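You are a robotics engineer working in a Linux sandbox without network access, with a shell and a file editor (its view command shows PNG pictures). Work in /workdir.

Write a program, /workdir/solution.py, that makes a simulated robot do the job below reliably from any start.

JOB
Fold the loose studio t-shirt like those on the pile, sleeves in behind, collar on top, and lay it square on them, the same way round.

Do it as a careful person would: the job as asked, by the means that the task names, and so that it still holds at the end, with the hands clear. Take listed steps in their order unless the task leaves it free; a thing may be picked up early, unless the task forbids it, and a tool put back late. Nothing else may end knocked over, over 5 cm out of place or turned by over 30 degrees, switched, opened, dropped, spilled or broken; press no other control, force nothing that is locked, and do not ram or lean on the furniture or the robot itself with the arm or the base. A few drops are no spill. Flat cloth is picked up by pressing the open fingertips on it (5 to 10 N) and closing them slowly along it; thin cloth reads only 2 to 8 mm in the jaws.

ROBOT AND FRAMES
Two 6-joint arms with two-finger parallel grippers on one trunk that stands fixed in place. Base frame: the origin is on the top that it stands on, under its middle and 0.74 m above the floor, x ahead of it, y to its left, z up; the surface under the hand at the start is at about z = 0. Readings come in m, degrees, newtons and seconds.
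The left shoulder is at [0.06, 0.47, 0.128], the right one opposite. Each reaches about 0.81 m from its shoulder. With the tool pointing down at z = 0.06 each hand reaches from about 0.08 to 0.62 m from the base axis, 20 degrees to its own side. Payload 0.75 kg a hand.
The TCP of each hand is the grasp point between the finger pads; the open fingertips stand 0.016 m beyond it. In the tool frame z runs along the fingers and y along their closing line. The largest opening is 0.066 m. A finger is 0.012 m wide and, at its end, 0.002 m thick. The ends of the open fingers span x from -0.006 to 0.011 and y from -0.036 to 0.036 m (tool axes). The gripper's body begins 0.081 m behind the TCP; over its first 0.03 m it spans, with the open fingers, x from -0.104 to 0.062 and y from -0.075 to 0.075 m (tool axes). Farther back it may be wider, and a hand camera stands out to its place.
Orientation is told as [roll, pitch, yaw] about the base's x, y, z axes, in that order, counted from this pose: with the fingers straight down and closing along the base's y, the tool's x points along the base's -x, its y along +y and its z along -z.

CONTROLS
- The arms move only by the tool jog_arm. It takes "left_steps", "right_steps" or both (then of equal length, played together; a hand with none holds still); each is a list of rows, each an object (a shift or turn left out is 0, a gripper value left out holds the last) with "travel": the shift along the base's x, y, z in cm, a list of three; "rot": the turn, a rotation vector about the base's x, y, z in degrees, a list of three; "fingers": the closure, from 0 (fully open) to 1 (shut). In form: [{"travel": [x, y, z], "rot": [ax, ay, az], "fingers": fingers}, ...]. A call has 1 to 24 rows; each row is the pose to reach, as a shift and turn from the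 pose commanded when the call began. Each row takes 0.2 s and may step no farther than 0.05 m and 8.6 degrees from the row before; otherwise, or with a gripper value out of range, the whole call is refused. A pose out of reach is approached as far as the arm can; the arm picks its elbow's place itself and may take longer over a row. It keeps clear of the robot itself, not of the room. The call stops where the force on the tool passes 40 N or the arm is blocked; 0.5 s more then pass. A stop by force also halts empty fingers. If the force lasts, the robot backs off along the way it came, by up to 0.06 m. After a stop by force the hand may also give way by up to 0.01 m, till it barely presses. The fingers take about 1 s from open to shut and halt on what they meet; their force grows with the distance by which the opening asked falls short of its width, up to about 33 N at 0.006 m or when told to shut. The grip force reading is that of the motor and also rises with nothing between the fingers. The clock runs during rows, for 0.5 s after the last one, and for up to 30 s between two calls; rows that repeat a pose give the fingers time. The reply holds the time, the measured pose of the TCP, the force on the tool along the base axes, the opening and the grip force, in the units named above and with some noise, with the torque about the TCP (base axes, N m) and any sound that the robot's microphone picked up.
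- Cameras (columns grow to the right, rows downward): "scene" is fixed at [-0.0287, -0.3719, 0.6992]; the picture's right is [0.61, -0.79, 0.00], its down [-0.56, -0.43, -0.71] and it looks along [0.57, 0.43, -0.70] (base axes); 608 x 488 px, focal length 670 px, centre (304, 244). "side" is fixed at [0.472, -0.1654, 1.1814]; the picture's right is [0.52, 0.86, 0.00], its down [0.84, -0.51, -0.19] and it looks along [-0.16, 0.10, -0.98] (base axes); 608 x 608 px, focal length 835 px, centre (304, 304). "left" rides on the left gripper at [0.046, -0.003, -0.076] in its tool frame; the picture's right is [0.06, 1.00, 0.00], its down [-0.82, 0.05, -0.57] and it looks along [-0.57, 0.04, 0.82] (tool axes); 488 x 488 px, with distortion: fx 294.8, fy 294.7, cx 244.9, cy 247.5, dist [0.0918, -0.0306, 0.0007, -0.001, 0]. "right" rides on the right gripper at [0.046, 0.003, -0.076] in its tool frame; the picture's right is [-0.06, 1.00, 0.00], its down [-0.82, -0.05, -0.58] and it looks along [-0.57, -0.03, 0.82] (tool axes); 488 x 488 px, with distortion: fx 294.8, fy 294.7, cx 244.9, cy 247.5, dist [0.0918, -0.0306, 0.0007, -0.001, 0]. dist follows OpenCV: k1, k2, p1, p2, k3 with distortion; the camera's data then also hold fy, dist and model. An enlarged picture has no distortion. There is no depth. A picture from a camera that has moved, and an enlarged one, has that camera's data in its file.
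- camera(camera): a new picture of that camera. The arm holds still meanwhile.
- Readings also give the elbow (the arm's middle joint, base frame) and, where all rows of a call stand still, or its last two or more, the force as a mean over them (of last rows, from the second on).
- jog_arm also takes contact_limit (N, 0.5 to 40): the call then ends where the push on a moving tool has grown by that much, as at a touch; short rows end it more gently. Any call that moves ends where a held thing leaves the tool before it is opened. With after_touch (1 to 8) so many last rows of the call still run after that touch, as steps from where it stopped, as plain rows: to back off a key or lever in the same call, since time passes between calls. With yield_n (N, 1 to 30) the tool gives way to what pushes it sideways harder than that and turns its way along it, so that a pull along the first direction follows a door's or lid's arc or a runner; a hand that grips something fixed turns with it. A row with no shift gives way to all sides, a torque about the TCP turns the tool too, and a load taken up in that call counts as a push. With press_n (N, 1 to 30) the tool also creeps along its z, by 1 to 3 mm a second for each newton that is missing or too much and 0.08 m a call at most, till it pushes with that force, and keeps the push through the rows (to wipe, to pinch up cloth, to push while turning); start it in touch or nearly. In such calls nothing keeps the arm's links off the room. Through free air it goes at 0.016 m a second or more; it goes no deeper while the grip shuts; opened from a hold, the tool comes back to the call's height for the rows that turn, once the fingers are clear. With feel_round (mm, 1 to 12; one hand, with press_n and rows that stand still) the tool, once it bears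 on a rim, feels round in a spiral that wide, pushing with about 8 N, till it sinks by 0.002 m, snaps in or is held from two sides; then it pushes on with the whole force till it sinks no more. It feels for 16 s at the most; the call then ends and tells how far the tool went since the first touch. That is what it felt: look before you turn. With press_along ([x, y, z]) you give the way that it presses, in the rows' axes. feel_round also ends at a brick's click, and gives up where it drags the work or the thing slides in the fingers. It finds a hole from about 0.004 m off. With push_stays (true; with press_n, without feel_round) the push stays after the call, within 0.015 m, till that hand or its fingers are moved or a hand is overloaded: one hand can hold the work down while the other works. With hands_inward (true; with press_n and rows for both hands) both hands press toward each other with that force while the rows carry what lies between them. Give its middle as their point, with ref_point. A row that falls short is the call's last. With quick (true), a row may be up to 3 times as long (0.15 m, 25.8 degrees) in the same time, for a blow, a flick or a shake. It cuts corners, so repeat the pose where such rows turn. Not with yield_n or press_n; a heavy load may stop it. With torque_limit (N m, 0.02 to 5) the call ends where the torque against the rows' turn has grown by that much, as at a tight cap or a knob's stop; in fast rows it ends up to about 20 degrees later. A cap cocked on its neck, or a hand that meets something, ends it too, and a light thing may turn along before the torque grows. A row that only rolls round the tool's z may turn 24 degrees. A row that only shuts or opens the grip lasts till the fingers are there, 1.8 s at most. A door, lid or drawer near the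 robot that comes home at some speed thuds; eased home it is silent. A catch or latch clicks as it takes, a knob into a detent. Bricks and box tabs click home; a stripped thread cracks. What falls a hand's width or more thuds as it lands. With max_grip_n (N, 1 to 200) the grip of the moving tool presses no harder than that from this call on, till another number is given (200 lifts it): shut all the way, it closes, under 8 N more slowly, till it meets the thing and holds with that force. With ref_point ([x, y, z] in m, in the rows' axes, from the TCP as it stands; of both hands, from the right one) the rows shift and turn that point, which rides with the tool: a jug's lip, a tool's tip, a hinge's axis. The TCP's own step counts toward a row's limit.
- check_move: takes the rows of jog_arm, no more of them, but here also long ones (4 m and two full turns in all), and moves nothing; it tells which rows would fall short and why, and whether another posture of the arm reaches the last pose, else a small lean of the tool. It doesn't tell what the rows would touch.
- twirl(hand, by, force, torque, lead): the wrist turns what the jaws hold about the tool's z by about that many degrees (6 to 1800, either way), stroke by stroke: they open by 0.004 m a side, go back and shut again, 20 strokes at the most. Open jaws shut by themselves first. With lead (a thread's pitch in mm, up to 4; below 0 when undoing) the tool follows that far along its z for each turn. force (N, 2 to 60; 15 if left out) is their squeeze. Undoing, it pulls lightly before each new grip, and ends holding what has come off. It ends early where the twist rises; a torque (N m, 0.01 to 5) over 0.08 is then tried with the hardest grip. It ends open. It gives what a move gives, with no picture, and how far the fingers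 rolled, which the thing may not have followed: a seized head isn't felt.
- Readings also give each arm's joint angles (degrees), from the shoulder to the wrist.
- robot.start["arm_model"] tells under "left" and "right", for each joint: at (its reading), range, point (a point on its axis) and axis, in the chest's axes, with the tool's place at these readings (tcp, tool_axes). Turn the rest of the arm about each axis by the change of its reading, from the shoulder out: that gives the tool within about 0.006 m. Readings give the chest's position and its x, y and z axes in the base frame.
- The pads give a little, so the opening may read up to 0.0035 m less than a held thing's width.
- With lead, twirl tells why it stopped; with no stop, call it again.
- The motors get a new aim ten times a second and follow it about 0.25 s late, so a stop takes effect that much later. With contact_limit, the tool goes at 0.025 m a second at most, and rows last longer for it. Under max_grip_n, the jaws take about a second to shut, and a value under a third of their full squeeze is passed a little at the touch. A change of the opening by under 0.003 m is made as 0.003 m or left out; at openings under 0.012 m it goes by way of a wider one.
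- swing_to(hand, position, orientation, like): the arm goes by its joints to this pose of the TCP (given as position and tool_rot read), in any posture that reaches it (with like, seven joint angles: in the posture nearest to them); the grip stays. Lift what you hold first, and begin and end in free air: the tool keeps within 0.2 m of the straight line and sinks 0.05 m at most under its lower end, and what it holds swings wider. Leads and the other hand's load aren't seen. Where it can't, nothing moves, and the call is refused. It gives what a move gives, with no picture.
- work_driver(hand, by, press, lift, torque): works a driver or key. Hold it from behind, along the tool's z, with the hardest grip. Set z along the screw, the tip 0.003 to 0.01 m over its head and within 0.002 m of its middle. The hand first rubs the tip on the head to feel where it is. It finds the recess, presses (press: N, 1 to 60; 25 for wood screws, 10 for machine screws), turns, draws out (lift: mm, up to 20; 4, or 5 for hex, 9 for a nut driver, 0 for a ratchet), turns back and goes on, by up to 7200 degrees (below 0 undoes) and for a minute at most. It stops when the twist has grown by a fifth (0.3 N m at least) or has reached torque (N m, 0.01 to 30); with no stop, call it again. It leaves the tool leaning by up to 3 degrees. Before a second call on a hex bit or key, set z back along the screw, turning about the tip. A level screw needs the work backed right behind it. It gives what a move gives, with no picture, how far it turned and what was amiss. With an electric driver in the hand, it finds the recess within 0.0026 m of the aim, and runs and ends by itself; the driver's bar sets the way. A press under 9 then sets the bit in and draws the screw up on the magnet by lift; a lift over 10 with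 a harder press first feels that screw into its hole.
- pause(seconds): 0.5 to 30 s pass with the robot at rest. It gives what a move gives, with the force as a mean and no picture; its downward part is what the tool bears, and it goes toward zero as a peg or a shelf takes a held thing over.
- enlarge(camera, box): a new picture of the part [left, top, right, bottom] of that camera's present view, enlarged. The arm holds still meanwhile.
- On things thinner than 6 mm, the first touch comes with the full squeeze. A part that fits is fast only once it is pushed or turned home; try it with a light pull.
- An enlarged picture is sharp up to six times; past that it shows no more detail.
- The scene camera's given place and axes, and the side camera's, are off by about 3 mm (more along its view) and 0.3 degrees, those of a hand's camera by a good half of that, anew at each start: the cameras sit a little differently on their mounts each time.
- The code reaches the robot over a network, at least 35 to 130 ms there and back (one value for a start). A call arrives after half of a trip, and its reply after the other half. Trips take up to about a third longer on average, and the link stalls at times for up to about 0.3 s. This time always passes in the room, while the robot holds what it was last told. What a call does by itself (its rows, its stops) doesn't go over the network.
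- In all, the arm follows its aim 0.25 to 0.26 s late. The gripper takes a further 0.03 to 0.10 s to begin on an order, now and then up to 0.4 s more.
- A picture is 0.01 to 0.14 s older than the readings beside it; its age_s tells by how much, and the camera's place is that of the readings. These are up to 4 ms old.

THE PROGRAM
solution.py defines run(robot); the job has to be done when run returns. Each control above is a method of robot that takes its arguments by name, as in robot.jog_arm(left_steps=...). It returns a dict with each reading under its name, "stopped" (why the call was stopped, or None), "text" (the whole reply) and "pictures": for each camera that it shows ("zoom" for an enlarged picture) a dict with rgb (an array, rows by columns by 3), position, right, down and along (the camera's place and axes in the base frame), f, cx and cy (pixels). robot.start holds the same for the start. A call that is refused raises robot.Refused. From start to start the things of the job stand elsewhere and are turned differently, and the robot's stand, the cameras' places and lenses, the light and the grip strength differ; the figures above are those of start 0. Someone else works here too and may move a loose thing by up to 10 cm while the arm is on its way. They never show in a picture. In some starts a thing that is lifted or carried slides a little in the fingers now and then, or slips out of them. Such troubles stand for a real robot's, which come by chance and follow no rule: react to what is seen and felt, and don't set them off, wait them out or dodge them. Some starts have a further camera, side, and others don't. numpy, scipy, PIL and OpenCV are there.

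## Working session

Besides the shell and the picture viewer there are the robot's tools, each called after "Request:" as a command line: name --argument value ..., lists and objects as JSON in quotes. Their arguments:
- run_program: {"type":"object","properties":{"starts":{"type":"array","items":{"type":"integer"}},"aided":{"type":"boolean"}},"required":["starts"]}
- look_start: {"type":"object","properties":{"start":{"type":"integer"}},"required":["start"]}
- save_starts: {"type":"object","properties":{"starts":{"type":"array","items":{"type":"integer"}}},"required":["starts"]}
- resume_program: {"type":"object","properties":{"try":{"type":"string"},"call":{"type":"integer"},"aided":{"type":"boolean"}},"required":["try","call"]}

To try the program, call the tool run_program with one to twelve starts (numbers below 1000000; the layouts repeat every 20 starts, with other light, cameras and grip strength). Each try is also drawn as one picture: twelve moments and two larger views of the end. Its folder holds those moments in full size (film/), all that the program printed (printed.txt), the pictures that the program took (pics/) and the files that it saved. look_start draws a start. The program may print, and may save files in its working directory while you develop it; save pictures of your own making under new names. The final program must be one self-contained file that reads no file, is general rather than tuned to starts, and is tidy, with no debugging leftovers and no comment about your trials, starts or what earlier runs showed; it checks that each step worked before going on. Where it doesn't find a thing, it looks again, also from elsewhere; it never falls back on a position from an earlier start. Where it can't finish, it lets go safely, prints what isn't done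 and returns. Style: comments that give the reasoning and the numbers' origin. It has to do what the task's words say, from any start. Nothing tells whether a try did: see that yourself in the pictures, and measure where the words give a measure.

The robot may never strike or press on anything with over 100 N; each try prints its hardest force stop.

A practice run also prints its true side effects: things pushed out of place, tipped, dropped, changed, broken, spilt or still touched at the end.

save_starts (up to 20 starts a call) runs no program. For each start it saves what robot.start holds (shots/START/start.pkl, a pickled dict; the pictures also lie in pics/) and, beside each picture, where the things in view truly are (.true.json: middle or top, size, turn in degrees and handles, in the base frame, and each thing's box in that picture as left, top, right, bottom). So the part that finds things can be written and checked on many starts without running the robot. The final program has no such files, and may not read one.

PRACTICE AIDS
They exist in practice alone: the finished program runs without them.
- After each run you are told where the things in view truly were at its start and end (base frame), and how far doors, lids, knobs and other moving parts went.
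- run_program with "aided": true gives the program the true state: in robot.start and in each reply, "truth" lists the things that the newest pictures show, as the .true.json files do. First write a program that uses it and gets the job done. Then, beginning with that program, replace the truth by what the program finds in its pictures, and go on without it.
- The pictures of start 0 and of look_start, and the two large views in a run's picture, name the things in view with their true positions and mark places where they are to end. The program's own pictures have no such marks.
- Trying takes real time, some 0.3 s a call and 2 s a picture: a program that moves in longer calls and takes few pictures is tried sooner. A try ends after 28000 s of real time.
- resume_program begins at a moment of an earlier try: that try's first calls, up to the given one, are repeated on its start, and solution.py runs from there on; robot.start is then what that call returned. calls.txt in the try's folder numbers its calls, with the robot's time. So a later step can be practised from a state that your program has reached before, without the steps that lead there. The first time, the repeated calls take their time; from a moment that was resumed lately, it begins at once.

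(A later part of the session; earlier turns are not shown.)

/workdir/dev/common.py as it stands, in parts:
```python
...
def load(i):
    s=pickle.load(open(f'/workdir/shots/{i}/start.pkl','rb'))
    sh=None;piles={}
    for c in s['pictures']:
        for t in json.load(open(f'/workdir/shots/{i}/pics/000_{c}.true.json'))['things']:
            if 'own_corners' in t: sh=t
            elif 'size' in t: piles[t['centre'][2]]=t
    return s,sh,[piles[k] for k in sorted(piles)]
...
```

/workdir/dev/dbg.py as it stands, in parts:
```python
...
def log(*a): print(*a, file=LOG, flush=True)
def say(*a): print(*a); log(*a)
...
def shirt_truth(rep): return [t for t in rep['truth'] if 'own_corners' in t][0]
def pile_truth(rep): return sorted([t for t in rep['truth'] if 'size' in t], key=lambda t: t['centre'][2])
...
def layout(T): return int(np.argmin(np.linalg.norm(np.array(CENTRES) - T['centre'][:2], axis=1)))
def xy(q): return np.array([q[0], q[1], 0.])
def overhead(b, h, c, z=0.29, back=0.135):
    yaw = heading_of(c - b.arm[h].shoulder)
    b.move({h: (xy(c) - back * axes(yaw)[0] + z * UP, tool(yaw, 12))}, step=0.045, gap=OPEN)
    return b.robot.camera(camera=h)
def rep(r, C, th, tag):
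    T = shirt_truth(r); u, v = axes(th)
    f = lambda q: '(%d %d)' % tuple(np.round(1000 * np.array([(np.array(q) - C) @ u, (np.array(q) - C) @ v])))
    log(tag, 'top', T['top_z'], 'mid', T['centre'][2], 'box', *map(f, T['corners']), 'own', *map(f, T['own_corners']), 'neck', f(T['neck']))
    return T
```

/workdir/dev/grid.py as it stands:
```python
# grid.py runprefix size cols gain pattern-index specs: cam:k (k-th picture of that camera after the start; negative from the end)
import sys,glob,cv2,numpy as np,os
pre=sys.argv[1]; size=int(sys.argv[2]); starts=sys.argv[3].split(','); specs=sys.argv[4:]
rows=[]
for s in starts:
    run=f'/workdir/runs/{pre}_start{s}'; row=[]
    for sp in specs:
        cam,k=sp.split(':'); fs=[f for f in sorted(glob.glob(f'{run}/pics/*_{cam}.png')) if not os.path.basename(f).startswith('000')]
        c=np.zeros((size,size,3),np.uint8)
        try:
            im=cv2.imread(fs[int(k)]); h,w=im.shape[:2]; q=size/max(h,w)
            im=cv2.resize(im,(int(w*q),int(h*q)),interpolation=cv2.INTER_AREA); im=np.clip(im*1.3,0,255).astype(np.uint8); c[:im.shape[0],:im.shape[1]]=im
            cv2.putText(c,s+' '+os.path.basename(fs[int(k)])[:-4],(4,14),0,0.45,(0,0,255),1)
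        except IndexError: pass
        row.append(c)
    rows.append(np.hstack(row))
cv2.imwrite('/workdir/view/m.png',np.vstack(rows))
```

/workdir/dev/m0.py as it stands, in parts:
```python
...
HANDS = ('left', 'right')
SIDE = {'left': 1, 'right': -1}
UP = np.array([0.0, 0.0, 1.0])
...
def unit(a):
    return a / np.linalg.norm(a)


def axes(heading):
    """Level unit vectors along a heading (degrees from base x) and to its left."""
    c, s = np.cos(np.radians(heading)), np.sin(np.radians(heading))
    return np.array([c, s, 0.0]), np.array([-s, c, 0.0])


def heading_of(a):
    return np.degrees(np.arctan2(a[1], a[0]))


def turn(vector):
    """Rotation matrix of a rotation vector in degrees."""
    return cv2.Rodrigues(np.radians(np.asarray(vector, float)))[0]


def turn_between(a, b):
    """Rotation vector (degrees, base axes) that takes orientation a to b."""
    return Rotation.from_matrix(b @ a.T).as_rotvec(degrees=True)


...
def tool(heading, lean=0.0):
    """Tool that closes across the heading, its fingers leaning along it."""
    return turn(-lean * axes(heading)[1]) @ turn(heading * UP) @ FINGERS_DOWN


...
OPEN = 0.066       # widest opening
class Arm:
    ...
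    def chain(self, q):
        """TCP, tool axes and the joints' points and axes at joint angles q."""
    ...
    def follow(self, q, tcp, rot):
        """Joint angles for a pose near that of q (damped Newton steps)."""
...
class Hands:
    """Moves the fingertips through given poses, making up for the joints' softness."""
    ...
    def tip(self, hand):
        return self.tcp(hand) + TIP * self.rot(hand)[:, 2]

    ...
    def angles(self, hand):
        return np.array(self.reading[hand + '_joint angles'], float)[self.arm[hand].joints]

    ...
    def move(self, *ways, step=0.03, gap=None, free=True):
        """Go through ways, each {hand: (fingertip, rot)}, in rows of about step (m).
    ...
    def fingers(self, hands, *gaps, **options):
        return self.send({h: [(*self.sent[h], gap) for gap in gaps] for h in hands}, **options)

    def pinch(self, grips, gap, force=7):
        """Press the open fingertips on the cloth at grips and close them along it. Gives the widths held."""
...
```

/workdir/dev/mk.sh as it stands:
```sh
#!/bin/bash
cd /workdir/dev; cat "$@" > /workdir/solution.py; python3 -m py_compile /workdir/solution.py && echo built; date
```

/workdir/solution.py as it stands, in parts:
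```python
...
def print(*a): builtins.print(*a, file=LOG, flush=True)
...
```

```bash
cd /workdir/dev; cat > x0.py <<'EOF'

def grip_pose(b, hand, tip, heading, lean=0):
    """Reachable tool that closes level, as near to (heading, lean) as possible."""
    def cost(c):
        rot = tool(heading + c[0], c[1])
        slack = min(b.arm[hand].slack(tip + z * UP, rot) for z in (0, 0.03))
        return 2 * abs(c[0]) + abs(c[1] - lean) + 1e4 * max(0, -slack)
    c = min(((d, l) for d in range(-60, 61, 5) for l in range(-44, 45, 4)), key=cost)
    log('grip_pose', hand, tip, c, cost(c))
    return tip, tool(heading + c[0], c[1])
def shirt_frame(T):
    c = np.array(T['own_corners']); c[:, 2] = 0
    o = (c[0] + c[1]) / 2; v = unit(c[0] - c[1] + c[3] - c[2])
    return o, np.degrees(np.arctan2(-v[0], v[1]))
PARK = {'left': (np.array([0.25, 0.25, 0.24]), tool(-60)), 'right': (np.array([0.3, -0.33, 0.22]), tool(40))}
SH_PATH = [(0.05, 0.295), (-0.03, 0.215), (-0.075, 0.17), (-0.10, 0.145), (-0.07, 0.141), (-0.035, 0.119), (-0.005, 0.10), (0.025, 0.07), (0.05, 0.04), (0.07, 0.014)]
HEM_PATH = [(0.05, 0.295), (-0.03, 0.215), (-0.085, 0.16), (-0.12, 0.125), (-0.09, 0.12), (-0.05, 0.095), (-0.02, 0.07), (0.015, 0.048), (0.045, 0.032), (0.07, 0.014)]
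def sides(b, o, yaw, C, th, vline=0.084, gap=0.036, hem=HEM_PATH, sh=SH_PATH, roll=25):
    u, v = axes(yaw); UA = {'left': 0.016, 'right': 0.358}
    G = {h: grip_pose(b, h, o + UA[h] * u + vline * v + 0.002 * UP, yaw) for h in HANDS}
    w = b.pinch(G, gap); log('g1', w)
    def at(C, th, pl, pr, roll=0):
        u, v = axes(th); out = {}
        for h, (lat, z) in zip(HANDS, (pl, pr)):
            R = turn((th - yaw) * UP) @ G[h][1]
            if h == 'left': R = turn(-roll * u) @ R
            out[h] = (C + (UA[h] - 0.195 - 0.003 * SIDE[h]) * u + lat * v + (z + 0.002) * UP, R)
        return out
    C0 = o + 0.195 * u
    b.move(*[at(C0 + (C - C0) * k, yaw + (th - yaw) * k, *[(vline + 0.01 * k, z)] * 2, roll * k) for k, z in [(0, 0.045), (0.3, 0.14), (0.6, 0.22), (0.85, 0.29), (1, 0.335)]], step=0.04)
    W = [at(C, th, p, q, roll) for p, q in zip(hem, sh)]
    b.move(*W[:4]); b.move(*W[4:-1]); b.move(W[-1], free=False)
    b.fingers(HANDS, 0.03)
    l = hem[-1][0]; r = sh[-1][0]
    b.move(at(C, th, (l + 0.018, 0.045), (r + 0.01, 0.045), roll), at(C, th, (l + 0.03, 0.11), (r + 0.015, 0.11), roll))
    return w
def half(b, M, th, reach, D, th2, gap=0.06, force=8, zend=0.03):
    u, v = axes(th)
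    G = {h: (M + SIDE[h] * reach * v + 0.006 * UP, tool(th - 90 * SIDE[h], 42)) for h in HANDS}
    w = b.pinch(G, gap, force); log('g2', w)
    def at(D, t, lon, z):
        u, v = axes(t)
        return {h: (D + lon * u + SIDE[h] * (reach + 0.003) * v + z * UP, turn((t - th) * UP) @ G[h][1]) for h in HANDS}
    b.move(at(M, th, 0, 0.05))
    b.move(at((M + D) / 2, (th + th2) / 2, 0.07, 0.14), at(D, th2, 0.17, 0.223))
    b.move(*[at(D, th2, *x) for x in [(0.08, 0.188), (0.005, 0.133), (-0.04, 0.073), (-0.06, zend)]], step=0.049, free=False)
    b.fingers(HANDS, 0.03)
    b.move(*[{h: (b.tip(h) - d * b.sent[h][1][:, 2] + z * UP, b.sent[h][1]) for h in HANDS} for d, z in [(0.03, 0.02), (0.08, 0.06)]], step=0.04)
    return w
def box_frame(T, th):
    """centre, heading, length, width of the truth box, heading nearest th"""
    c = np.array(T['corners']); c[:, 2] = 0; a = heading_of(c[1] - c[0]); a = th + (a - th + 45) % 90 - 45
    u, v = axes(a)
    return c.mean(0), a, np.ptp(c @ u), np.ptp(c @ v)
EOF
cat > e11.py <<'EOF'
def run(robot):
    b = Hands(robot)
    T = shirt_truth(robot.start); k = layout(T)
    #        hem path, roll, tow
    hp, roll, tow = {1: ('H', 25, 'uF'), 19: ('H', 25, 'uP'), 13: ('H', 25, 'vF'), 11: ('H', 0, 'uF'), 16: ('H', 0, 'uP'), 8: ('H', 0, 'vF'),
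           15: ('S', 25, 'uF'), 17: ('S', 25, 'vP'), 2: ('S', 25, 'vF'), 4: ('H', 25, 'uF'), 6: ('H', 25, 'vF'), 12: ('H', 25, 'vP')}[k]
    say(hp + str(roll) + tow)
    o, yaw = shirt_frame(T)
    r = overhead(b, 'left', np.array([0.27, 0.25, 0]))
    pt = (pile_truth(r) or pile_truth(robot.start))[-1]; P = xy(pt['centre']); pth = (pt['yaw'] + 90 + 90) % 180 - 90
    C = np.array([0.32, -0.09, 0]); th = 0
    w1 = sides(b, o, yaw, C, th, hem=HEM_PATH if hp == 'H' else SH_PATH, roll=roll)
    b.move({'left': PARK['left']}, step=0.045, gap=OPEN)
    T = rep(overhead(b, 'right', C, 0.33, 0.15), C, th, 'strip')
    c, th, L, W = box_frame(T, th); u, v = axes(th); N = xy(T['neck'])
    say('strip W %.3f L %.3f top %.3f' % (W, L, T['top_z']), *w1.values())
    b.move({'right': (np.array([0.3, -0.3, 0.2]), tool(60))}, step=0.045)
    M = c + ((N - c) @ u - 0.192) * u
    D = np.array([0.30, -0.05, 0]); th2 = np.clip(pth, -10, 25)
    w2 = half(b, M, th, min(W / 2, 0.086) - 0.022, D, th2)
    b.move({'left': PARK['left']}, step=0.045, gap=OPEN)
    T = rep(overhead(b, 'right', D), D, th2, 'packet')
    c, th, L, W = box_frame(T, th2); u, v = axes(th)
    say('packet W %.3f L %.3f top %.3f' % (W, L, T['top_z']), *w2.values())
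    h = 'left'; pu, pv = axes(pth)
    b.move({'right': (np.array([0.33, -0.12, 0.25]), tool(70, 35))}, step=0.045)
    if tow[0] == 'u':
        G = (c + (W / 2 - 0.022) * v + 0.006 * UP, tool(th - 90, 8)); w = b.pinch({h: G}, OPEN)
    else:
        G = (c + (W / 2 - 0.018) * v + 0.006 * UP, tool(th)); w = b.pinch({h: G}, OPEN)
    R = turn((pth - th) * UP) @ G[1]
    if tow[1] == 'F':
        b.move({h: (G[0] + 0.06 * UP - 0.005 * v, G[1])}, {h: (G[0] + 0.15 * UP - 0.05 * v, G[1])}, {h: (G[0] + 0.24 * UP - 0.07 * v, G[1])})
        b.move({h: (P - 0.14 * pv + 0.24 * UP, R)})
        robot.camera(camera='right')
        b.move({h: (P - 0.09 * pv + 0.195 * UP, R)}, {h: (P - 0.02 * pv + 0.16 * UP, R)})
        robot.camera(camera='right')
        b.move({h: (P + 0.035 * pv + 0.11 * UP, R)}, {h: (P + 0.07 * pv + 0.062 * UP, R)}, free=False)
    else:
        b.move({h: (G[0] + 0.05 * UP + 0.02 * v, G[1])}, {h: (P - 0.12 * pv + 0.105 * UP, R)})
        robot.camera(camera='right')
        b.move({h: (P + 0.1 * UP, R)})
        robot.camera(camera='right')
        b.move({h: (P + 0.055 * pv + 0.085 * UP, R)}, {h: (P + 0.075 * pv + 0.062 * UP, R)}, free=False)
    robot.camera(camera='right')
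    b.fingers([h], 0.04)
    b.move({h: (P + 0.09 * pv + 0.12 * UP, R)})
    r = overhead(b, 'left', P, 0.33); T = rep(r, P, pth, 'placed')
    c, th, L, W = box_frame(T, pth); pt = pile_truth(r)[-1]
    say('placed W %.3f L %.3f top %.3f du %.3f dv %.3f dth %.0f pile moved %.3f' % (W, L, T['top_z'], (c - P) @ pu, (c - P) @ pv, th - pth, np.linalg.norm(xy(pt['centre']) - P)), w[h])
    robot.camera(camera='right')
EOF
./mk.sh m0.py dbg.py x0.py e11.py
cat > fake.py <<'EOF'
# smoke test with an ideal kinematic robot
import sys, json, numpy as np, os, importlib.util
sys.path.insert(0,'/workdir/dev'); from common import load
os.makedirs('/tmp/fk',exist_ok=True); os.chdir('/tmp/fk')
spec=importlib.util.spec_from_file_location('sol','/workdir/solution.py'); S=importlib.util.module_from_spec(spec); spec.loader.exec_module(S)
from scipy.spatial.transform import Rotation
class Fake:
    class Refused(Exception): pass
    def __init__(s,i):
        st,sh,pl=load(i); st['truth']=[sh]+pl; s.start=st; s.r=dict(st); s.r['text']=''; s.r['stopped']=None
        b=S.Hands(s); s.arm=b.arm; s.cmd=dict(b.sent); s.q={h:b.angles(h) for h in S.HANDS}
    def jog_arm(s,left_steps=None,right_steps=None,**kw):
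        s.r=dict(s.r)
        for h,rows in (('left',left_steps),('right',right_steps)):
            if not rows: continue
            assert len(rows)<=24
            p0,r0=s.cmd[h]; lp,lr=p0,r0
            for w in rows:
                p=p0+np.array(w['travel'])/100; r=S.turn(w['rot'])@r0
                assert np.linalg.norm(p-lp)<=0.05 and np.linalg.norm(S.turn_between(lr,r))<=8.6
                lp,lr=p,r; s.q[h]=s.arm[h].follow(s.q[h],p,r)
                if np.linalg.norm(s.arm[h].chain(s.q[h])[0]-p)>0.003: print('far',h,p)
            s.cmd[h]=(p,r); s.r[h+'_position']=p; s.r[h+'_tool_rot']=Rotation.from_matrix(r@S.FINGERS_DOWN).as_euler('xyz',degrees=True)
            a=np.array(s.r[h+'_joint angles'],float); a[s.arm[h].joints]=s.q[h]; s.r[h+'_joint angles']=a
            n=len(rows)
        s.r['clock']+=0.2*n+0.5
        return s.r
    def camera(s,camera): return s.r
for i in sys.argv[1:]:
    f=Fake(int(i)); S.run(f); print(f.r['clock'])
EOF
python3 fake.py 1 15 6
```

```text
built
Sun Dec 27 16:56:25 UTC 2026
H25uF
strip W 0.445 L 0.392 top 0.008 0.066 0.066
packet W 0.445 L 0.392 top 0.008 0.066 0.066
placed W 0.445 L 0.392 top 0.008 du 0.215 dv -0.271 dth 36 pile moved 0.000 0.066
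62.80000000000001
S25uF
strip W 0.445 L 0.392 top 0.009 0.066 0.066
packet W 0.445 L 0.392 top 0.009 0.066 0.066
placed W 0.445 L 0.392 top 0.009 du 0.152 dv -0.426 dth 42 pile moved 0.000 0.066
64.2
H25vF
strip W 0.446 L 0.392 top 0.009 0.066 0.066
packet W 0.446 L 0.392 top 0.009 0.066 0.066
placed W 0.446 L 0.392 top 0.009 du 0.061 dv -0.381 dth 9 pile moved 0.000 0.066
63.80000000000002
```

Request:
run_program --starts '[1,19,13,11,16,8,15,17,2,4,6,12]' --aided true

```text
start 1: the program ran to its end; ended at 74 s after 48 calls; force stops 0; side effects: none; picture: runs/012_start1/film.png
truly, at the start (base frame, m): blue studio t-shirt middle [0.427, -0.1, 0.002], its own corners (two of the hem, then the upper outer ends) [[0.212, 0.036, 0.002], [0.233, -0.264, 0.003], [0.544, -0.322, 0.003], [0.512, 0.137, 0.003]], the middle of its top edge [0.607, -0.087, 0.002], 100% lying open; folded blue t-shirt middle [0.249, 0.219, 0.03], turned -107.0 degrees; folded blue t-shirt middle [0.249, 0.21, 0.01], turned -110.0 degrees
truly, at the end (base frame, m): blue studio t-shirt middle [0.278, -0.057, 0.012], its own corners (two of the hem, then the upper outer ends) [[0.325, 0.083, 0.002], [0.352, -0.124, 0.002], [0.259, -0.168, 0.001], [0.392, 0.098, 0.001]], the middle of its top edge [0.35, -0.104, 0.006], 47% lying open; folded blue t-shirt middle [0.271, 0.21, 0.03], turned -101.0 degrees; folded blue t-shirt middle [0.269, 0.21, 0.01], turned -105.0 degrees
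H25uF
strip W 0.445 L 0.392 top 0.008 0.0 0.0
packet W 0.354 L 0.145 top 0.043 0.004 0.004
placed W 0.354 L 0.145 top 0.043 du 0.102 dv -0.249 dth 5 pile moved 0.024 0.0

start 19: the program ran to its end; ended at 86 s after 47 calls; force stops 0; side effects: none; picture: runs/012_start19/film.png
truly, at the start (base frame, m): blue studio t-shirt middle [0.433, -0.141, 0.002], its own corners (two of the hem, then the upper outer ends) [[0.216, -0.007, 0.002], [0.241, -0.307, 0.002], [0.552, -0.362, 0.003], [0.515, 0.097, 0.003]], the middle of its top edge [0.612, -0.126, 0.002], 100% lying open; folded blue t-shirt middle [0.299, 0.262, 0.03], turned -84.0 degrees; folded blue t-shirt middle [0.306, 0.259, 0.01], turned -87.0 degrees
truly, at the end (base frame, m): blue studio t-shirt middle [0.295, 0.178, 0.036], its own corners (two of the hem, then the upper outer ends) [[0.279, 0.322, 0.046], [0.396, 0.098, 0.002], [0.285, 0.055, 0.001], [0.271, 0.288, 0.042]], the middle of its top edge [0.388, 0.124, 0.013], 39% lying open; folded blue t-shirt middle [0.299, 0.262, 0.03], turned -84.0 degrees; folded blue t-shirt middle [0.306, 0.259, 0.01], turned -87.0 degrees
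H25uP
strip W 0.445 L 0.392 top 0.008 0.0 0.0
packet W 0.354 L 0.159 top 0.050 0.0041 0.0038
placed W 0.336 L 0.150 top 0.093 du -0.019 dv -0.105 dth -20 pile moved 0.000 0.0077

start 13: the program ran to its end; ended at 76 s after 48 calls; force stops 0; side effects: none; picture: runs/012_start13/film.png
truly, at the start (base frame, m): blue studio t-shirt middle [0.398, -0.153, 0.002], its own corners (two of the hem, then the upper outer ends) [[0.187, -0.01, 0.002], [0.199, -0.311, 0.002], [0.507, -0.379, 0.003], [0.49, 0.081, 0.003]], the middle of its top edge [0.578, -0.146, 0.002], 100% lying open; folded blue t-shirt middle [0.223, 0.242, 0.03], turned -113.0 degrees; folded blue t-shirt middle [0.222, 0.233, 0.01], turned -116.0 degrees
truly, at the end (base frame, m): blue studio t-shirt middle [0.202, 0.175, 0.038], its own corners (two of the hem, then the upper outer ends) [[0.289, 0.306, 0.042], [0.279, 0.109, 0.006], [0.156, 0.034, 0.001], [0.3, 0.299, 0.042]], the middle of its top edge [0.226, 0.135, 0.021], 41% lying open; folded blue t-shirt middle [0.224, 0.244, 0.03], turned -113.0 degrees; folded blue t-shirt middle [0.222, 0.234, 0.01], turned -116.0 degrees
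H25vF
strip W 0.445 L 0.391 top 0.009 0.0 0.0
packet W 0.329 L 0.144 top 0.038 0.0034 0.0036
placed W 0.336 L 0.126 top 0.075 du 0.011 dv -0.076 dth 9 pile moved 0.002 0.0048

start 11: the program ran to its end; ended at 83 s after 48 calls; force stops 1, the hardest at 40 N; side effects: none; picture: runs/012_start11/film.png
truly, at the start (base frame, m): blue studio t-shirt middle [0.427, -0.15, 0.002], its own corners (two of the hem, then the upper outer ends) [[0.212, -0.014, 0.002], [0.233, -0.314, 0.003], [0.544, -0.372, 0.003], [0.512, 0.087, 0.003]], the middle of its top edge [0.607, -0.137, 0.002], 100% lying open; folded blue t-shirt middle [0.325, 0.23, 0.03], turned -65.0 degrees; folded blue t-shirt middle [0.332, 0.229, 0.01], turned -67.0 degrees
truly, at the end (base frame, m): blue studio t-shirt middle [0.323, 0.232, 0.065], its own corners (two of the hem, then the upper outer ends) [[0.316, 0.271, 0.05], [0.361, 0.273, 0.054], [0.321, 0.25, 0.079], [0.364, 0.228, 0.07]], the middle of its top edge [0.369, 0.271, 0.042], 20% lying open; folded blue t-shirt middle [0.325, 0.23, 0.03], turned -65.0 degrees; folded blue t-shirt middle [0.332, 0.229, 0.01], turned -67.0 degrees
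H0uF
strip W 0.140 L 0.393 top 0.034 0.0018 0.0046
packet W 0.166 L 0.205 top 0.051 0.0045 0.0067
placed W 0.186 L 0.158 top 0.095 du -0.002 dv 0.003 dth 35 pile moved 0.000 0.0114

start 16: the program ran to its end; ended at 86 s after 47 calls; force stops 0; side effects: none; picture: runs/012_start16/film.png
truly, at the start (base frame, m): blue studio t-shirt middle [0.35, -0.132, 0.002], its own corners (two of the hem, then the upper outer ends) [[0.133, 0.002, 0.002], [0.158, -0.298, 0.002], [0.469, -0.353, 0.003], [0.432, 0.106, 0.003]], the middle of its top edge [0.529, -0.117, 0.002], 100% lying open; folded blue t-shirt middle [0.325, 0.286, 0.03], turned -68.0 degrees; folded blue t-shirt middle [0.332, 0.287, 0.01], turned -70.0 degrees
truly, at the end (base frame, m): blue studio t-shirt middle [0.313, 0.301, 0.06], its own corners (two of the hem, then the upper outer ends) [[0.335, 0.351, 0.046], [0.395, 0.28, 0.046], [0.328, 0.329, 0.061], [0.361, 0.305, 0.064]], the middle of its top edge [0.367, 0.292, 0.042], 23% lying open; folded blue t-shirt middle [0.325, 0.286, 0.03], turned -68.0 degrees; folded blue t-shirt middle [0.332, 0.287, 0.01], turned -70.0 degrees
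H0uP
strip W 0.160 L 0.395 top 0.022 0.0048 0.0041
packet W 0.160 L 0.186 top 0.049 0.0072 0.0065
placed W 0.163 L 0.188 top 0.093 du 0.002 dv 0.020 dth -11 pile moved 0.000 0.0118

start 8: the program ran to its end; ended at 86 s after 48 calls; force stops 0; side effects: none; picture: runs/012_start8/film.png
truly, at the start (base frame, m): blue studio t-shirt middle [0.369, -0.095, 0.002], its own corners (two of the hem, then the upper outer ends) [[0.148, 0.03, 0.002], [0.183, -0.269, 0.002], [0.496, -0.312, 0.003], [0.442, 0.145, 0.003]], the middle of its top edge [0.548, -0.074, 0.002], 100% lying open; folded blue t-shirt middle [0.274, 0.321, 0.03], turned -95.0 degrees; folded blue t-shirt middle [0.279, 0.314, 0.01], turned -97.0 degrees
truly, at the end (base frame, m): blue studio t-shirt middle [0.261, 0.3, 0.044], its own corners (two of the hem, then the upper outer ends) [[0.333, 0.393, 0.056], [0.304, 0.199, 0.002], [0.272, 0.134, 0.001], [0.323, 0.348, 0.047]], the middle of its top edge [0.371, 0.312, 0.042], 43% lying open; folded blue t-shirt middle [0.274, 0.321, 0.03], turned -95.0 degrees; folded blue t-shirt middle [0.279, 0.314, 0.01], turned -97.0 degrees
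H0vF
strip W 0.161 L 0.391 top 0.023 0.0058 0.0035
packet W 0.165 L 0.201 top 0.045 0.0048 0.007
placed W 0.312 L 0.160 top 0.085 du -0.021 dv -0.041 dth 6 pile moved 0.000 0.0064

start 15: the program ran to its end; ended at 92 s after 48 calls; force stops 1, the hardest at 40 N; side effects: none; picture: runs/012_start15/film.png
truly, at the start (base frame, m): blue studio t-shirt middle [0.349, -0.095, 0.002], its own corners (two of the hem, then the upper outer ends) [[0.143, 0.054, 0.002], [0.145, -0.247, 0.002], [0.452, -0.324, 0.003], [0.448, 0.136, 0.003]], the middle of its top edge [0.529, -0.093, 0.002], 100% lying open; folded blue t-shirt middle [0.355, 0.353, 0.03], turned -117.0 degrees; folded blue t-shirt middle [0.352, 0.344, 0.01], turned -119.0 degrees
truly, at the end (base frame, m): blue studio t-shirt middle [0.346, 0.334, 0.051], its own corners (two of the hem, then the upper outer ends) [[0.407, 0.422, 0.052], [0.349, 0.247, 0.009], [0.301, 0.183, 0.006], [0.404, 0.334, 0.046]], the middle of its top edge [0.395, 0.328, 0.043], 32% lying open; folded blue t-shirt middle [0.355, 0.353, 0.03], turned -117.0 degrees; folded blue t-shirt middle [0.352, 0.344, 0.01], turned -119.0 degrees
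S25uF
strip W 0.155 L 0.382 top 0.021 0.0048 0.0031
packet W 0.182 L 0.182 top 0.052 0.0068 0.0068
placed W 0.256 L 0.139 top 0.096 du 0.014 dv -0.018 dth 28 pile moved 0.000 0.0114

start 17: the program ran to its end; ended at 80 s after 47 calls; force stops 0; side effects: none; picture: runs/012_start17/film.png
truly, at the start (base frame, m): blue studio t-shirt middle [0.423, -0.089, 0.002], its own corners (two of the hem, then the upper outer ends) [[0.201, 0.035, 0.002], [0.237, -0.263, 0.002], [0.551, -0.306, 0.003], [0.495, 0.151, 0.003]], the middle of its top edge [0.602, -0.068, 0.002], 100% lying open; folded blue t-shirt middle [0.307, 0.305, 0.03], turned -94.0 degrees; folded blue t-shirt middle [0.312, 0.298, 0.01], turned -96.0 degrees
truly, at the end (base frame, m): blue studio t-shirt middle [0.288, 0.336, 0.058], its own corners (two of the hem, then the upper outer ends) [[0.353, 0.398, 0.033], [0.346, 0.288, 0.046], [0.316, 0.359, 0.046], [0.332, 0.29, 0.068]], the middle of its top edge [0.396, 0.318, 0.042], 27% lying open; folded blue t-shirt middle [0.307, 0.305, 0.03], turned -94.0 degrees; folded blue t-shirt middle [0.312, 0.298, 0.01], turned -96.0 degrees
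S25vP
strip W 0.168 L 0.395 top 0.023 0.0048 0.0043
packet W 0.152 L 0.182 top 0.057 0.0065 0.0077
placed W 0.153 L 0.183 top 0.099 du -0.003 dv 0.031 dth 6 pile moved 0.000 0.0077

start 2: the program ran to its end; ended at 84 s after 48 calls; force stops 0; side effects: none; picture: runs/012_start2/film.png
truly, at the start (base frame, m): blue studio t-shirt middle [0.302, -0.11, 0.002], its own corners (two of the hem, then the upper outer ends) [[0.106, 0.053, 0.002], [0.088, -0.248, 0.002], [0.388, -0.346, 0.003], [0.417, 0.113, 0.003]], the middle of its top edge [0.482, -0.121, 0.002], 100% lying open; folded blue t-shirt middle [0.308, 0.332, 0.03], turned -111.0 degrees; folded blue t-shirt middle [0.307, 0.323, 0.01], turned -113.0 degrees
truly, at the end (base frame, m): blue studio t-shirt middle [0.282, 0.325, 0.046], its own corners (two of the hem, then the upper outer ends) [[0.365, 0.401, 0.043], [0.28, 0.232, 0.002], [0.257, 0.18, 0.001], [0.347, 0.345, 0.042]], the middle of its top edge [0.384, 0.296, 0.042], 39% lying open; folded blue t-shirt middle [0.308, 0.332, 0.03], turned -111.0 degrees; folded blue t-shirt middle [0.307, 0.323, 0.01], turned -113.0 degrees
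S25vF
strip W 0.157 L 0.396 top 0.023 0.0053 0.004
packet W 0.164 L 0.185 top 0.054 0.0073 0.0063
placed W 0.271 L 0.190 top 0.099 du -0.020 dv -0.044 dth 2 pile moved 0.000 0.007

start 4: the program ran to its end; ended at 84 s after 48 calls; force stops 0; side effects: none; picture: runs/012_start4/film.png
truly, at the start (base frame, m): blue studio t-shirt middle [0.379, -0.144, 0.002], its own corners (two of the hem, then the upper outer ends) [[0.163, -0.008, 0.002], [0.185, -0.309, 0.002], [0.496, -0.366, 0.003], [0.463, 0.093, 0.003]], the middle of its top edge [0.558, -0.13, 0.002], 100% lying open; folded blue t-shirt middle [0.168, 0.162, 0.03], turned -70.0 degrees; folded blue t-shirt middle [0.175, 0.161, 0.01], turned -73.0 degrees
truly, at the end (base frame, m): blue studio t-shirt middle [0.2, 0.077, 0.037], its own corners (two of the hem, then the upper outer ends) [[0.156, 0.189, 0.047], [0.232, 0.08, 0.002], [0.234, -0.046, 0.001], [0.157, 0.202, 0.042]], the middle of its top edge [0.287, 0.068, 0.002], 37% lying open; folded blue t-shirt middle [0.166, 0.163, 0.03], turned -70.0 degrees; folded blue t-shirt middle [0.173, 0.163, 0.01], turned -72.0 degrees
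H25uF
strip W 0.446 L 0.392 top 0.008 0.0 0.0
packet W 0.338 L 0.164 top 0.050 0.0047 0.0043
placed W 0.338 L 0.130 top 0.085 du -0.008 dv -0.091 dth 6 pile moved 0.002 0.0032

start 6: the program ran to its end; ended at 85 s after 48 calls; force stops 0; side effects: none; picture: runs/012_start6/film.png
truly, at the start (base frame, m): blue studio t-shirt middle [0.32, -0.099, 0.002], its own corners (two of the hem, then the upper outer ends) [[0.107, 0.04, 0.002], [0.124, -0.261, 0.003], [0.434, -0.323, 0.003], [0.407, 0.137, 0.003]], the middle of its top edge [0.5, -0.088, 0.002], 100% lying open; folded blue t-shirt middle [0.148, 0.265, 0.03], turned -81.0 degrees; folded blue t-shirt middle [0.155, 0.263, 0.01], turned -84.0 degrees
truly, at the end (base frame, m): blue studio t-shirt middle [0.145, 0.243, 0.045], its own corners (two of the hem, then the upper outer ends) [[0.196, 0.332, 0.045], [0.192, 0.151, 0.002], [0.208, 0.087, 0.001], [0.181, 0.27, 0.046]], the middle of its top edge [0.251, 0.289, 0.039], 42% lying open; folded blue t-shirt middle [0.148, 0.265, 0.03], turned -81.0 degrees; folded blue t-shirt middle [0.155, 0.263, 0.01], turned -84.0 degrees
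H25vF
strip W 0.167 L 0.395 top 0.027 0.0054 0.0034
packet W 0.180 L 0.175 top 0.046 0.0071 0.0071
placed W 0.276 L 0.167 top 0.090 du 0.000 dv -0.043 dth 11 pile moved 0.000 0.0078

start 12: the program ran to its end; ended at 84 s after 47 calls; force stops 0; side effects: none; picture: runs/012_start12/film.png
truly, at the start (base frame, m): blue studio t-shirt middle [0.37, -0.194, 0.002], its own corners (two of the hem, then the upper outer ends) [[0.149, -0.068, 0.002], [0.183, -0.368, 0.002], [0.496, -0.411, 0.003], [0.444, 0.046, 0.003]], the middle of its top edge [0.549, -0.174, 0.002], 100% lying open; folded blue t-shirt middle [0.264, 0.213, 0.03], turned -59.0 degrees; folded blue t-shirt middle [0.271, 0.21, 0.01], turned -62.0 degrees
truly, at the end (base frame, m): blue studio t-shirt middle [0.251, 0.225, 0.052], its own corners (two of the hem, then the upper outer ends) [[0.234, 0.308, 0.01], [0.324, 0.223, 0.047], [0.283, 0.266, 0.045], [0.286, 0.279, 0.042]], the middle of its top edge [0.343, 0.291, 0.037], 33% lying open; folded blue t-shirt middle [0.264, 0.213, 0.03], turned -59.0 degrees; folded blue t-shirt middle [0.271, 0.21, 0.01], turned -62.0 degrees
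H25vP
strip W 0.160 L 0.386 top 0.027 0.0036 0.0046
packet W 0.186 L 0.186 top 0.044 0.007 0.0062
placed W 0.207 L 0.187 top 0.084 du -0.002 dv 0.012 dth 17 pile moved 0.000 0.007
```

```bash
cd /workdir; head -14 runs/012_start1/log.txt | cut -c1-260; echo; head -14 runs/012_start16/log.txt | cut -c1-260; head -12 runs/012_start1/calls.txt | cut -c1-250; grep -h NOTE runs/012_*/log.txt | cut -c1-200 | sort | uniq -c; python3 dev/grid.py 012 300 11,16,17,12 right:0 right:1 right:2 right:3 right:4 left:1
```

```text
H25uF
NOTE stopped in row 8 (left hand): the arm was blocked (upper arm on something outside); the commanded pose is now the measured one ['the left upper arm leant on something, up to 21 N', 'stops so far: 1', 'stopped in row 8 (left hand): the arm was blocked (upp
t=2.6 left [182. 341. 281.] err=[ 5. -7. -9.] w=0.066
grip_pose left [ 0.2326 -0.0291  0.002 ] (0, 0) 0.0
grip_pose right [ 0.5738 -0.0053  0.002 ] (5, 44) 54.0
NOTE stopped in row 3 (left hand): the arm was blocked; the commanded pose is now the measured one ['the left upper arm leant on something, up to 22 N', 'stops so far: 2', 'stopped in row 3 (left hand): the arm was blocked; the commanded pose is now the measur
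t=3.8 left [186. 327. 274.] err=[-48. 358. 231.] w=0.0361 right [ 299. -198.  283.] err=[-264. -191.  246.] w=0.0361
NOTE None ['stops so far: 2']
t=7.5 left [230. -26.  23.] err=[-3.  3.  9.] w=0.0361 right [567. -11.  34.] err=[-6. -6. 20.] w=0.0361
NOTE None ['stops so far: 2']
g1 {'left': 0.0, 'right': 0.0}
NOTE None ['stops so far: 2']
t=14.2 left [138.   8. 333.] err=[ 0.  4. -4.] w=0.0 right [485.   1. 328.] err=[-1. -3. -9.] w=0.0
NOTE None ['stops so far: 2']

H0uP
NOTE stopped in row 9 (left hand): the arm was blocked (upper arm on something outside); the commanded pose is now the measured one ['the left upper arm leant on something, up to 107 N', 'hardest press of base, trunk or arm so far: 106 N', 'stops so far: 1', '
t=2.7 left [190. 320. 270.] err=[ 14. -28. -20.] w=0.066
grip_pose left [ 0.1546 -0.063   0.002 ] (0, 0) 0.0
grip_pose right [ 0.4955 -0.0351  0.002 ] (0, 20) 20.0
NOTE None ['the left upper arm leant on something, up to 8 N', 'hardest press of base, trunk or arm so far: 106 N', 'stops so far: 1']
t=6.1 left [153. -63.  52.] err=[-2. -1. 10.] w=0.036 right [501. -33.  41.] err=[ 5.  2. -1.] w=0.036
NOTE None ['hardest press of base, trunk or arm so far: 106 N', 'stops so far: 1']
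t=7.2 left [154. -61.  16.] err=[-1.  2.  2.] w=0.036 right [496. -35.  18.] err=[1. 0. 4.] w=0.036
NOTE None ['hardest press of base, trunk or arm so far: 106 N', 'stops so far: 1']
g1 {'left': 0.0048, 'right': 0.0041}
NOTE None ['hardest press of base, trunk or arm so far: 106 N', 'stops so far: 1']
t=19.4 left [141.   6. 334.] err=[ 3.  1. -3.] w=0.0046 right [482.  -2. 321.] err=[ -4.  -6. -15.] w=0.0041
NOTE None ['hardest press of base, trunk or arm so far: 106 N', 'stops so far: 1']
1 2.6 s jog_arm
2 2.6 s camera
3 3.8 s jog_arm
4 7.5 s jog_arm
5 9.0 s jog_arm
6 10.4 s jog_arm
7 11.2 s jog_arm
8 14.2 s jog_arm
9 17.0 s jog_arm
10 19.7 s jog_arm
11 20.7 s jog_arm
12 22.2 s jog_arm
      1 NOTE None ["left hand out of reach, approached as far as the arm can: row 1 (row 1: the arm would meet the robot's body; short by 0.023 m and 1.0 degrees)", 'hardest press of base, trunk or arm so far
      1 NOTE None ["left hand out of reach, approached as far as the arm can: row 1 (row 1: the arm would meet the robot's body; short by 0.029 m and 1.0 degrees)", 'hardest press of base, trunk or arm so far
      1 NOTE None ["left hand out of reach, approached as far as the arm can: row 9 (row 9: the arm would meet the robot's body; short by 0.007 m and 0.0 degrees)", 'hardest press of base, trunk or arm so far
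     31 NOTE None ['hardest press of base, trunk or arm so far: 106 N', 'stops so far: 1']
     26 NOTE None ['hardest press of base, trunk or arm so far: 107 N', 'stops so far: 1']
      5 NOTE None ['hardest press of base, trunk or arm so far: 107 N', 'stops so far: 2, the hardest at 40 N']
     28 NOTE None ['hardest press of base, trunk or arm so far: 36 N', 'stops so far: 4']
     27 NOTE None ['hardest press of base, trunk or arm so far: 45 N', 'stops so far: 1']
      6 NOTE None ['stops so far: 1, the hardest at 40 N']
     92 NOTE None ['stops so far: 2']
      1 NOTE None ['the left upper arm leant on something, up to 10 N', 'hardest press of base, trunk or arm so far: 45 N', 'stops so far: 1']
      1 NOTE None ['the left upper arm leant on something, up to 11 N', 'stops so far: 2']
      1 NOTE None ['the left upper arm leant on something, up to 18 N', 'stops so far: 3']
      1 NOTE None ['the left upper arm leant on something, up to 8 N', 'hardest press of base, trunk or arm so far: 106 N', 'stops so far: 1']
      1 NOTE stopped in row 10 (left hand): the force on the tool passed its limit at 40 N (the readings are from after the stop) (hand on the other arm); the commanded pose is now the measured one ['stops so
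      1 NOTE stopped in row 2 (left hand): the arm was blocked (upper arm on something outside); the commanded pose is now the measured one ['the left upper arm leant on something, up to 23 N', 'stops so far:
      1 NOTE stopped in row 2 (left hand): the arm was blocked; the commanded pose is now the measured one ['the left upper arm leant on something, up to 25 N', 'stops so far: 2', 'stopped in row 2 (left hand
      1 NOTE stopped in row 2 (left hand): the arm was blocked; the commanded pose is now the measured one ['the left upper arm leant on something, up to 39 N', 'hardest press of base, trunk or arm so far: 36
      1 NOTE stopped in row 3 (left hand): the arm was blocked; the commanded pose is now the measured one ['the left upper arm leant on something, up to 22 N', 'stops so far: 2', 'stopped in row 3 (left hand
      1 NOTE stopped in row 3 (left hand): the arm was blocked; the commanded pose is now the measured one ['the left upper arm leant on something, up to 24 N', 'stops so far: 2', 'stopped in row 3 (left hand
      1 NOTE stopped in row 3 (left hand): the arm was blocked; the commanded pose is now the measured one ['the left upper arm leant on something, up to 31 N', 'stops so far: 3', 'stopped in row 3 (left hand
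      1 NOTE stopped in row 4 (left hand): the arm was blocked (upper arm on something outside); the commanded pose is now the measured one ['the left upper arm leant on something, up to 44 N', 'hardest press
      1 NOTE stopped in row 4 (left hand): the arm was blocked (upper arm on something outside); the commanded pose is now the measured one ['the left upper arm leant on something, up to 54 N', 'hardest press
      1 NOTE stopped in row 4 (left hand): the arm was blocked (upper arm on something outside); the commanded pose is now the measured one ['the left upper arm leant on something, up to 79 N', 'hardest press
      1 NOTE stopped in row 4 (right hand): the held thing left the tool; the commanded pose is now the measured one ['hardest press of base, trunk or arm so far: 107 N', 'stops so far: 1', 'stopped in row 4 
      1 NOTE stopped in row 5 (left hand): the arm was blocked (upper arm on something outside); the commanded pose is now the measured one ['the left upper arm leant on something, up to 72 N', 'hardest press
      1 NOTE stopped in row 6 (left hand): the arm was blocked (upper arm on something outside); the commanded pose is now the measured one ['the left upper arm leant on something, up to 73 N', 'hardest press
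      1 NOTE stopped in row 7 (left hand): the arm was blocked (upper arm on something outside); the commanded pose is now the measured one ['the left upper arm leant on something, up to 45 N', 'hardest press
      1 NOTE stopped in row 8 (left hand): the arm was blocked (upper arm on something outside); the commanded pose is now the measured one ['the left upper arm leant on something, up to 21 N', 'stops so far:
      1 NOTE stopped in row 8 (left hand): the arm was blocked (upper arm on something outside); the commanded pose is now the measured one ['the left upper arm leant on something, up to 22 N', 'stops so far:
      1 NOTE stopped in row 8 (left hand): the arm was blocked; the commanded pose is now the measured one ['the left upper arm leant on something, up to 21 N', 'stops so far: 1', 'stopped in row 8 (left hand
      1 NOTE stopped in row 9 (left hand): the arm was blocked (upper arm on something outside); the commanded pose is now the measured one ['the left upper arm leant on something, up to 107 N', 'hardest pres
      1 NOTE stopped in row 9 (left hand): the arm was blocked (upper arm on something outside); the commanded pose is now the measured one ['the left upper arm leant on something, up to 109 N', 'hardest pres
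      1 NOTE stopped in row 9 (left hand): the arm was blocked (upper arm on something outside); the commanded pose is now the measured one ['the left upper arm leant on something, up to 26 N', 'stops so far:
      1 NOTE stopped in row 9 (left hand): the arm was blocked (upper arm on something outside); the commanded pose is now the measured one ['the left upper arm leant on something, up to 53 N', 'hardest press
      1 NOTE stopped in row 9 (left hand): the force on the tool passed its limit at 40 N (the readings are from after the stop) (hand on the other arm); the commanded pose is now the measured one ['hardest p
```

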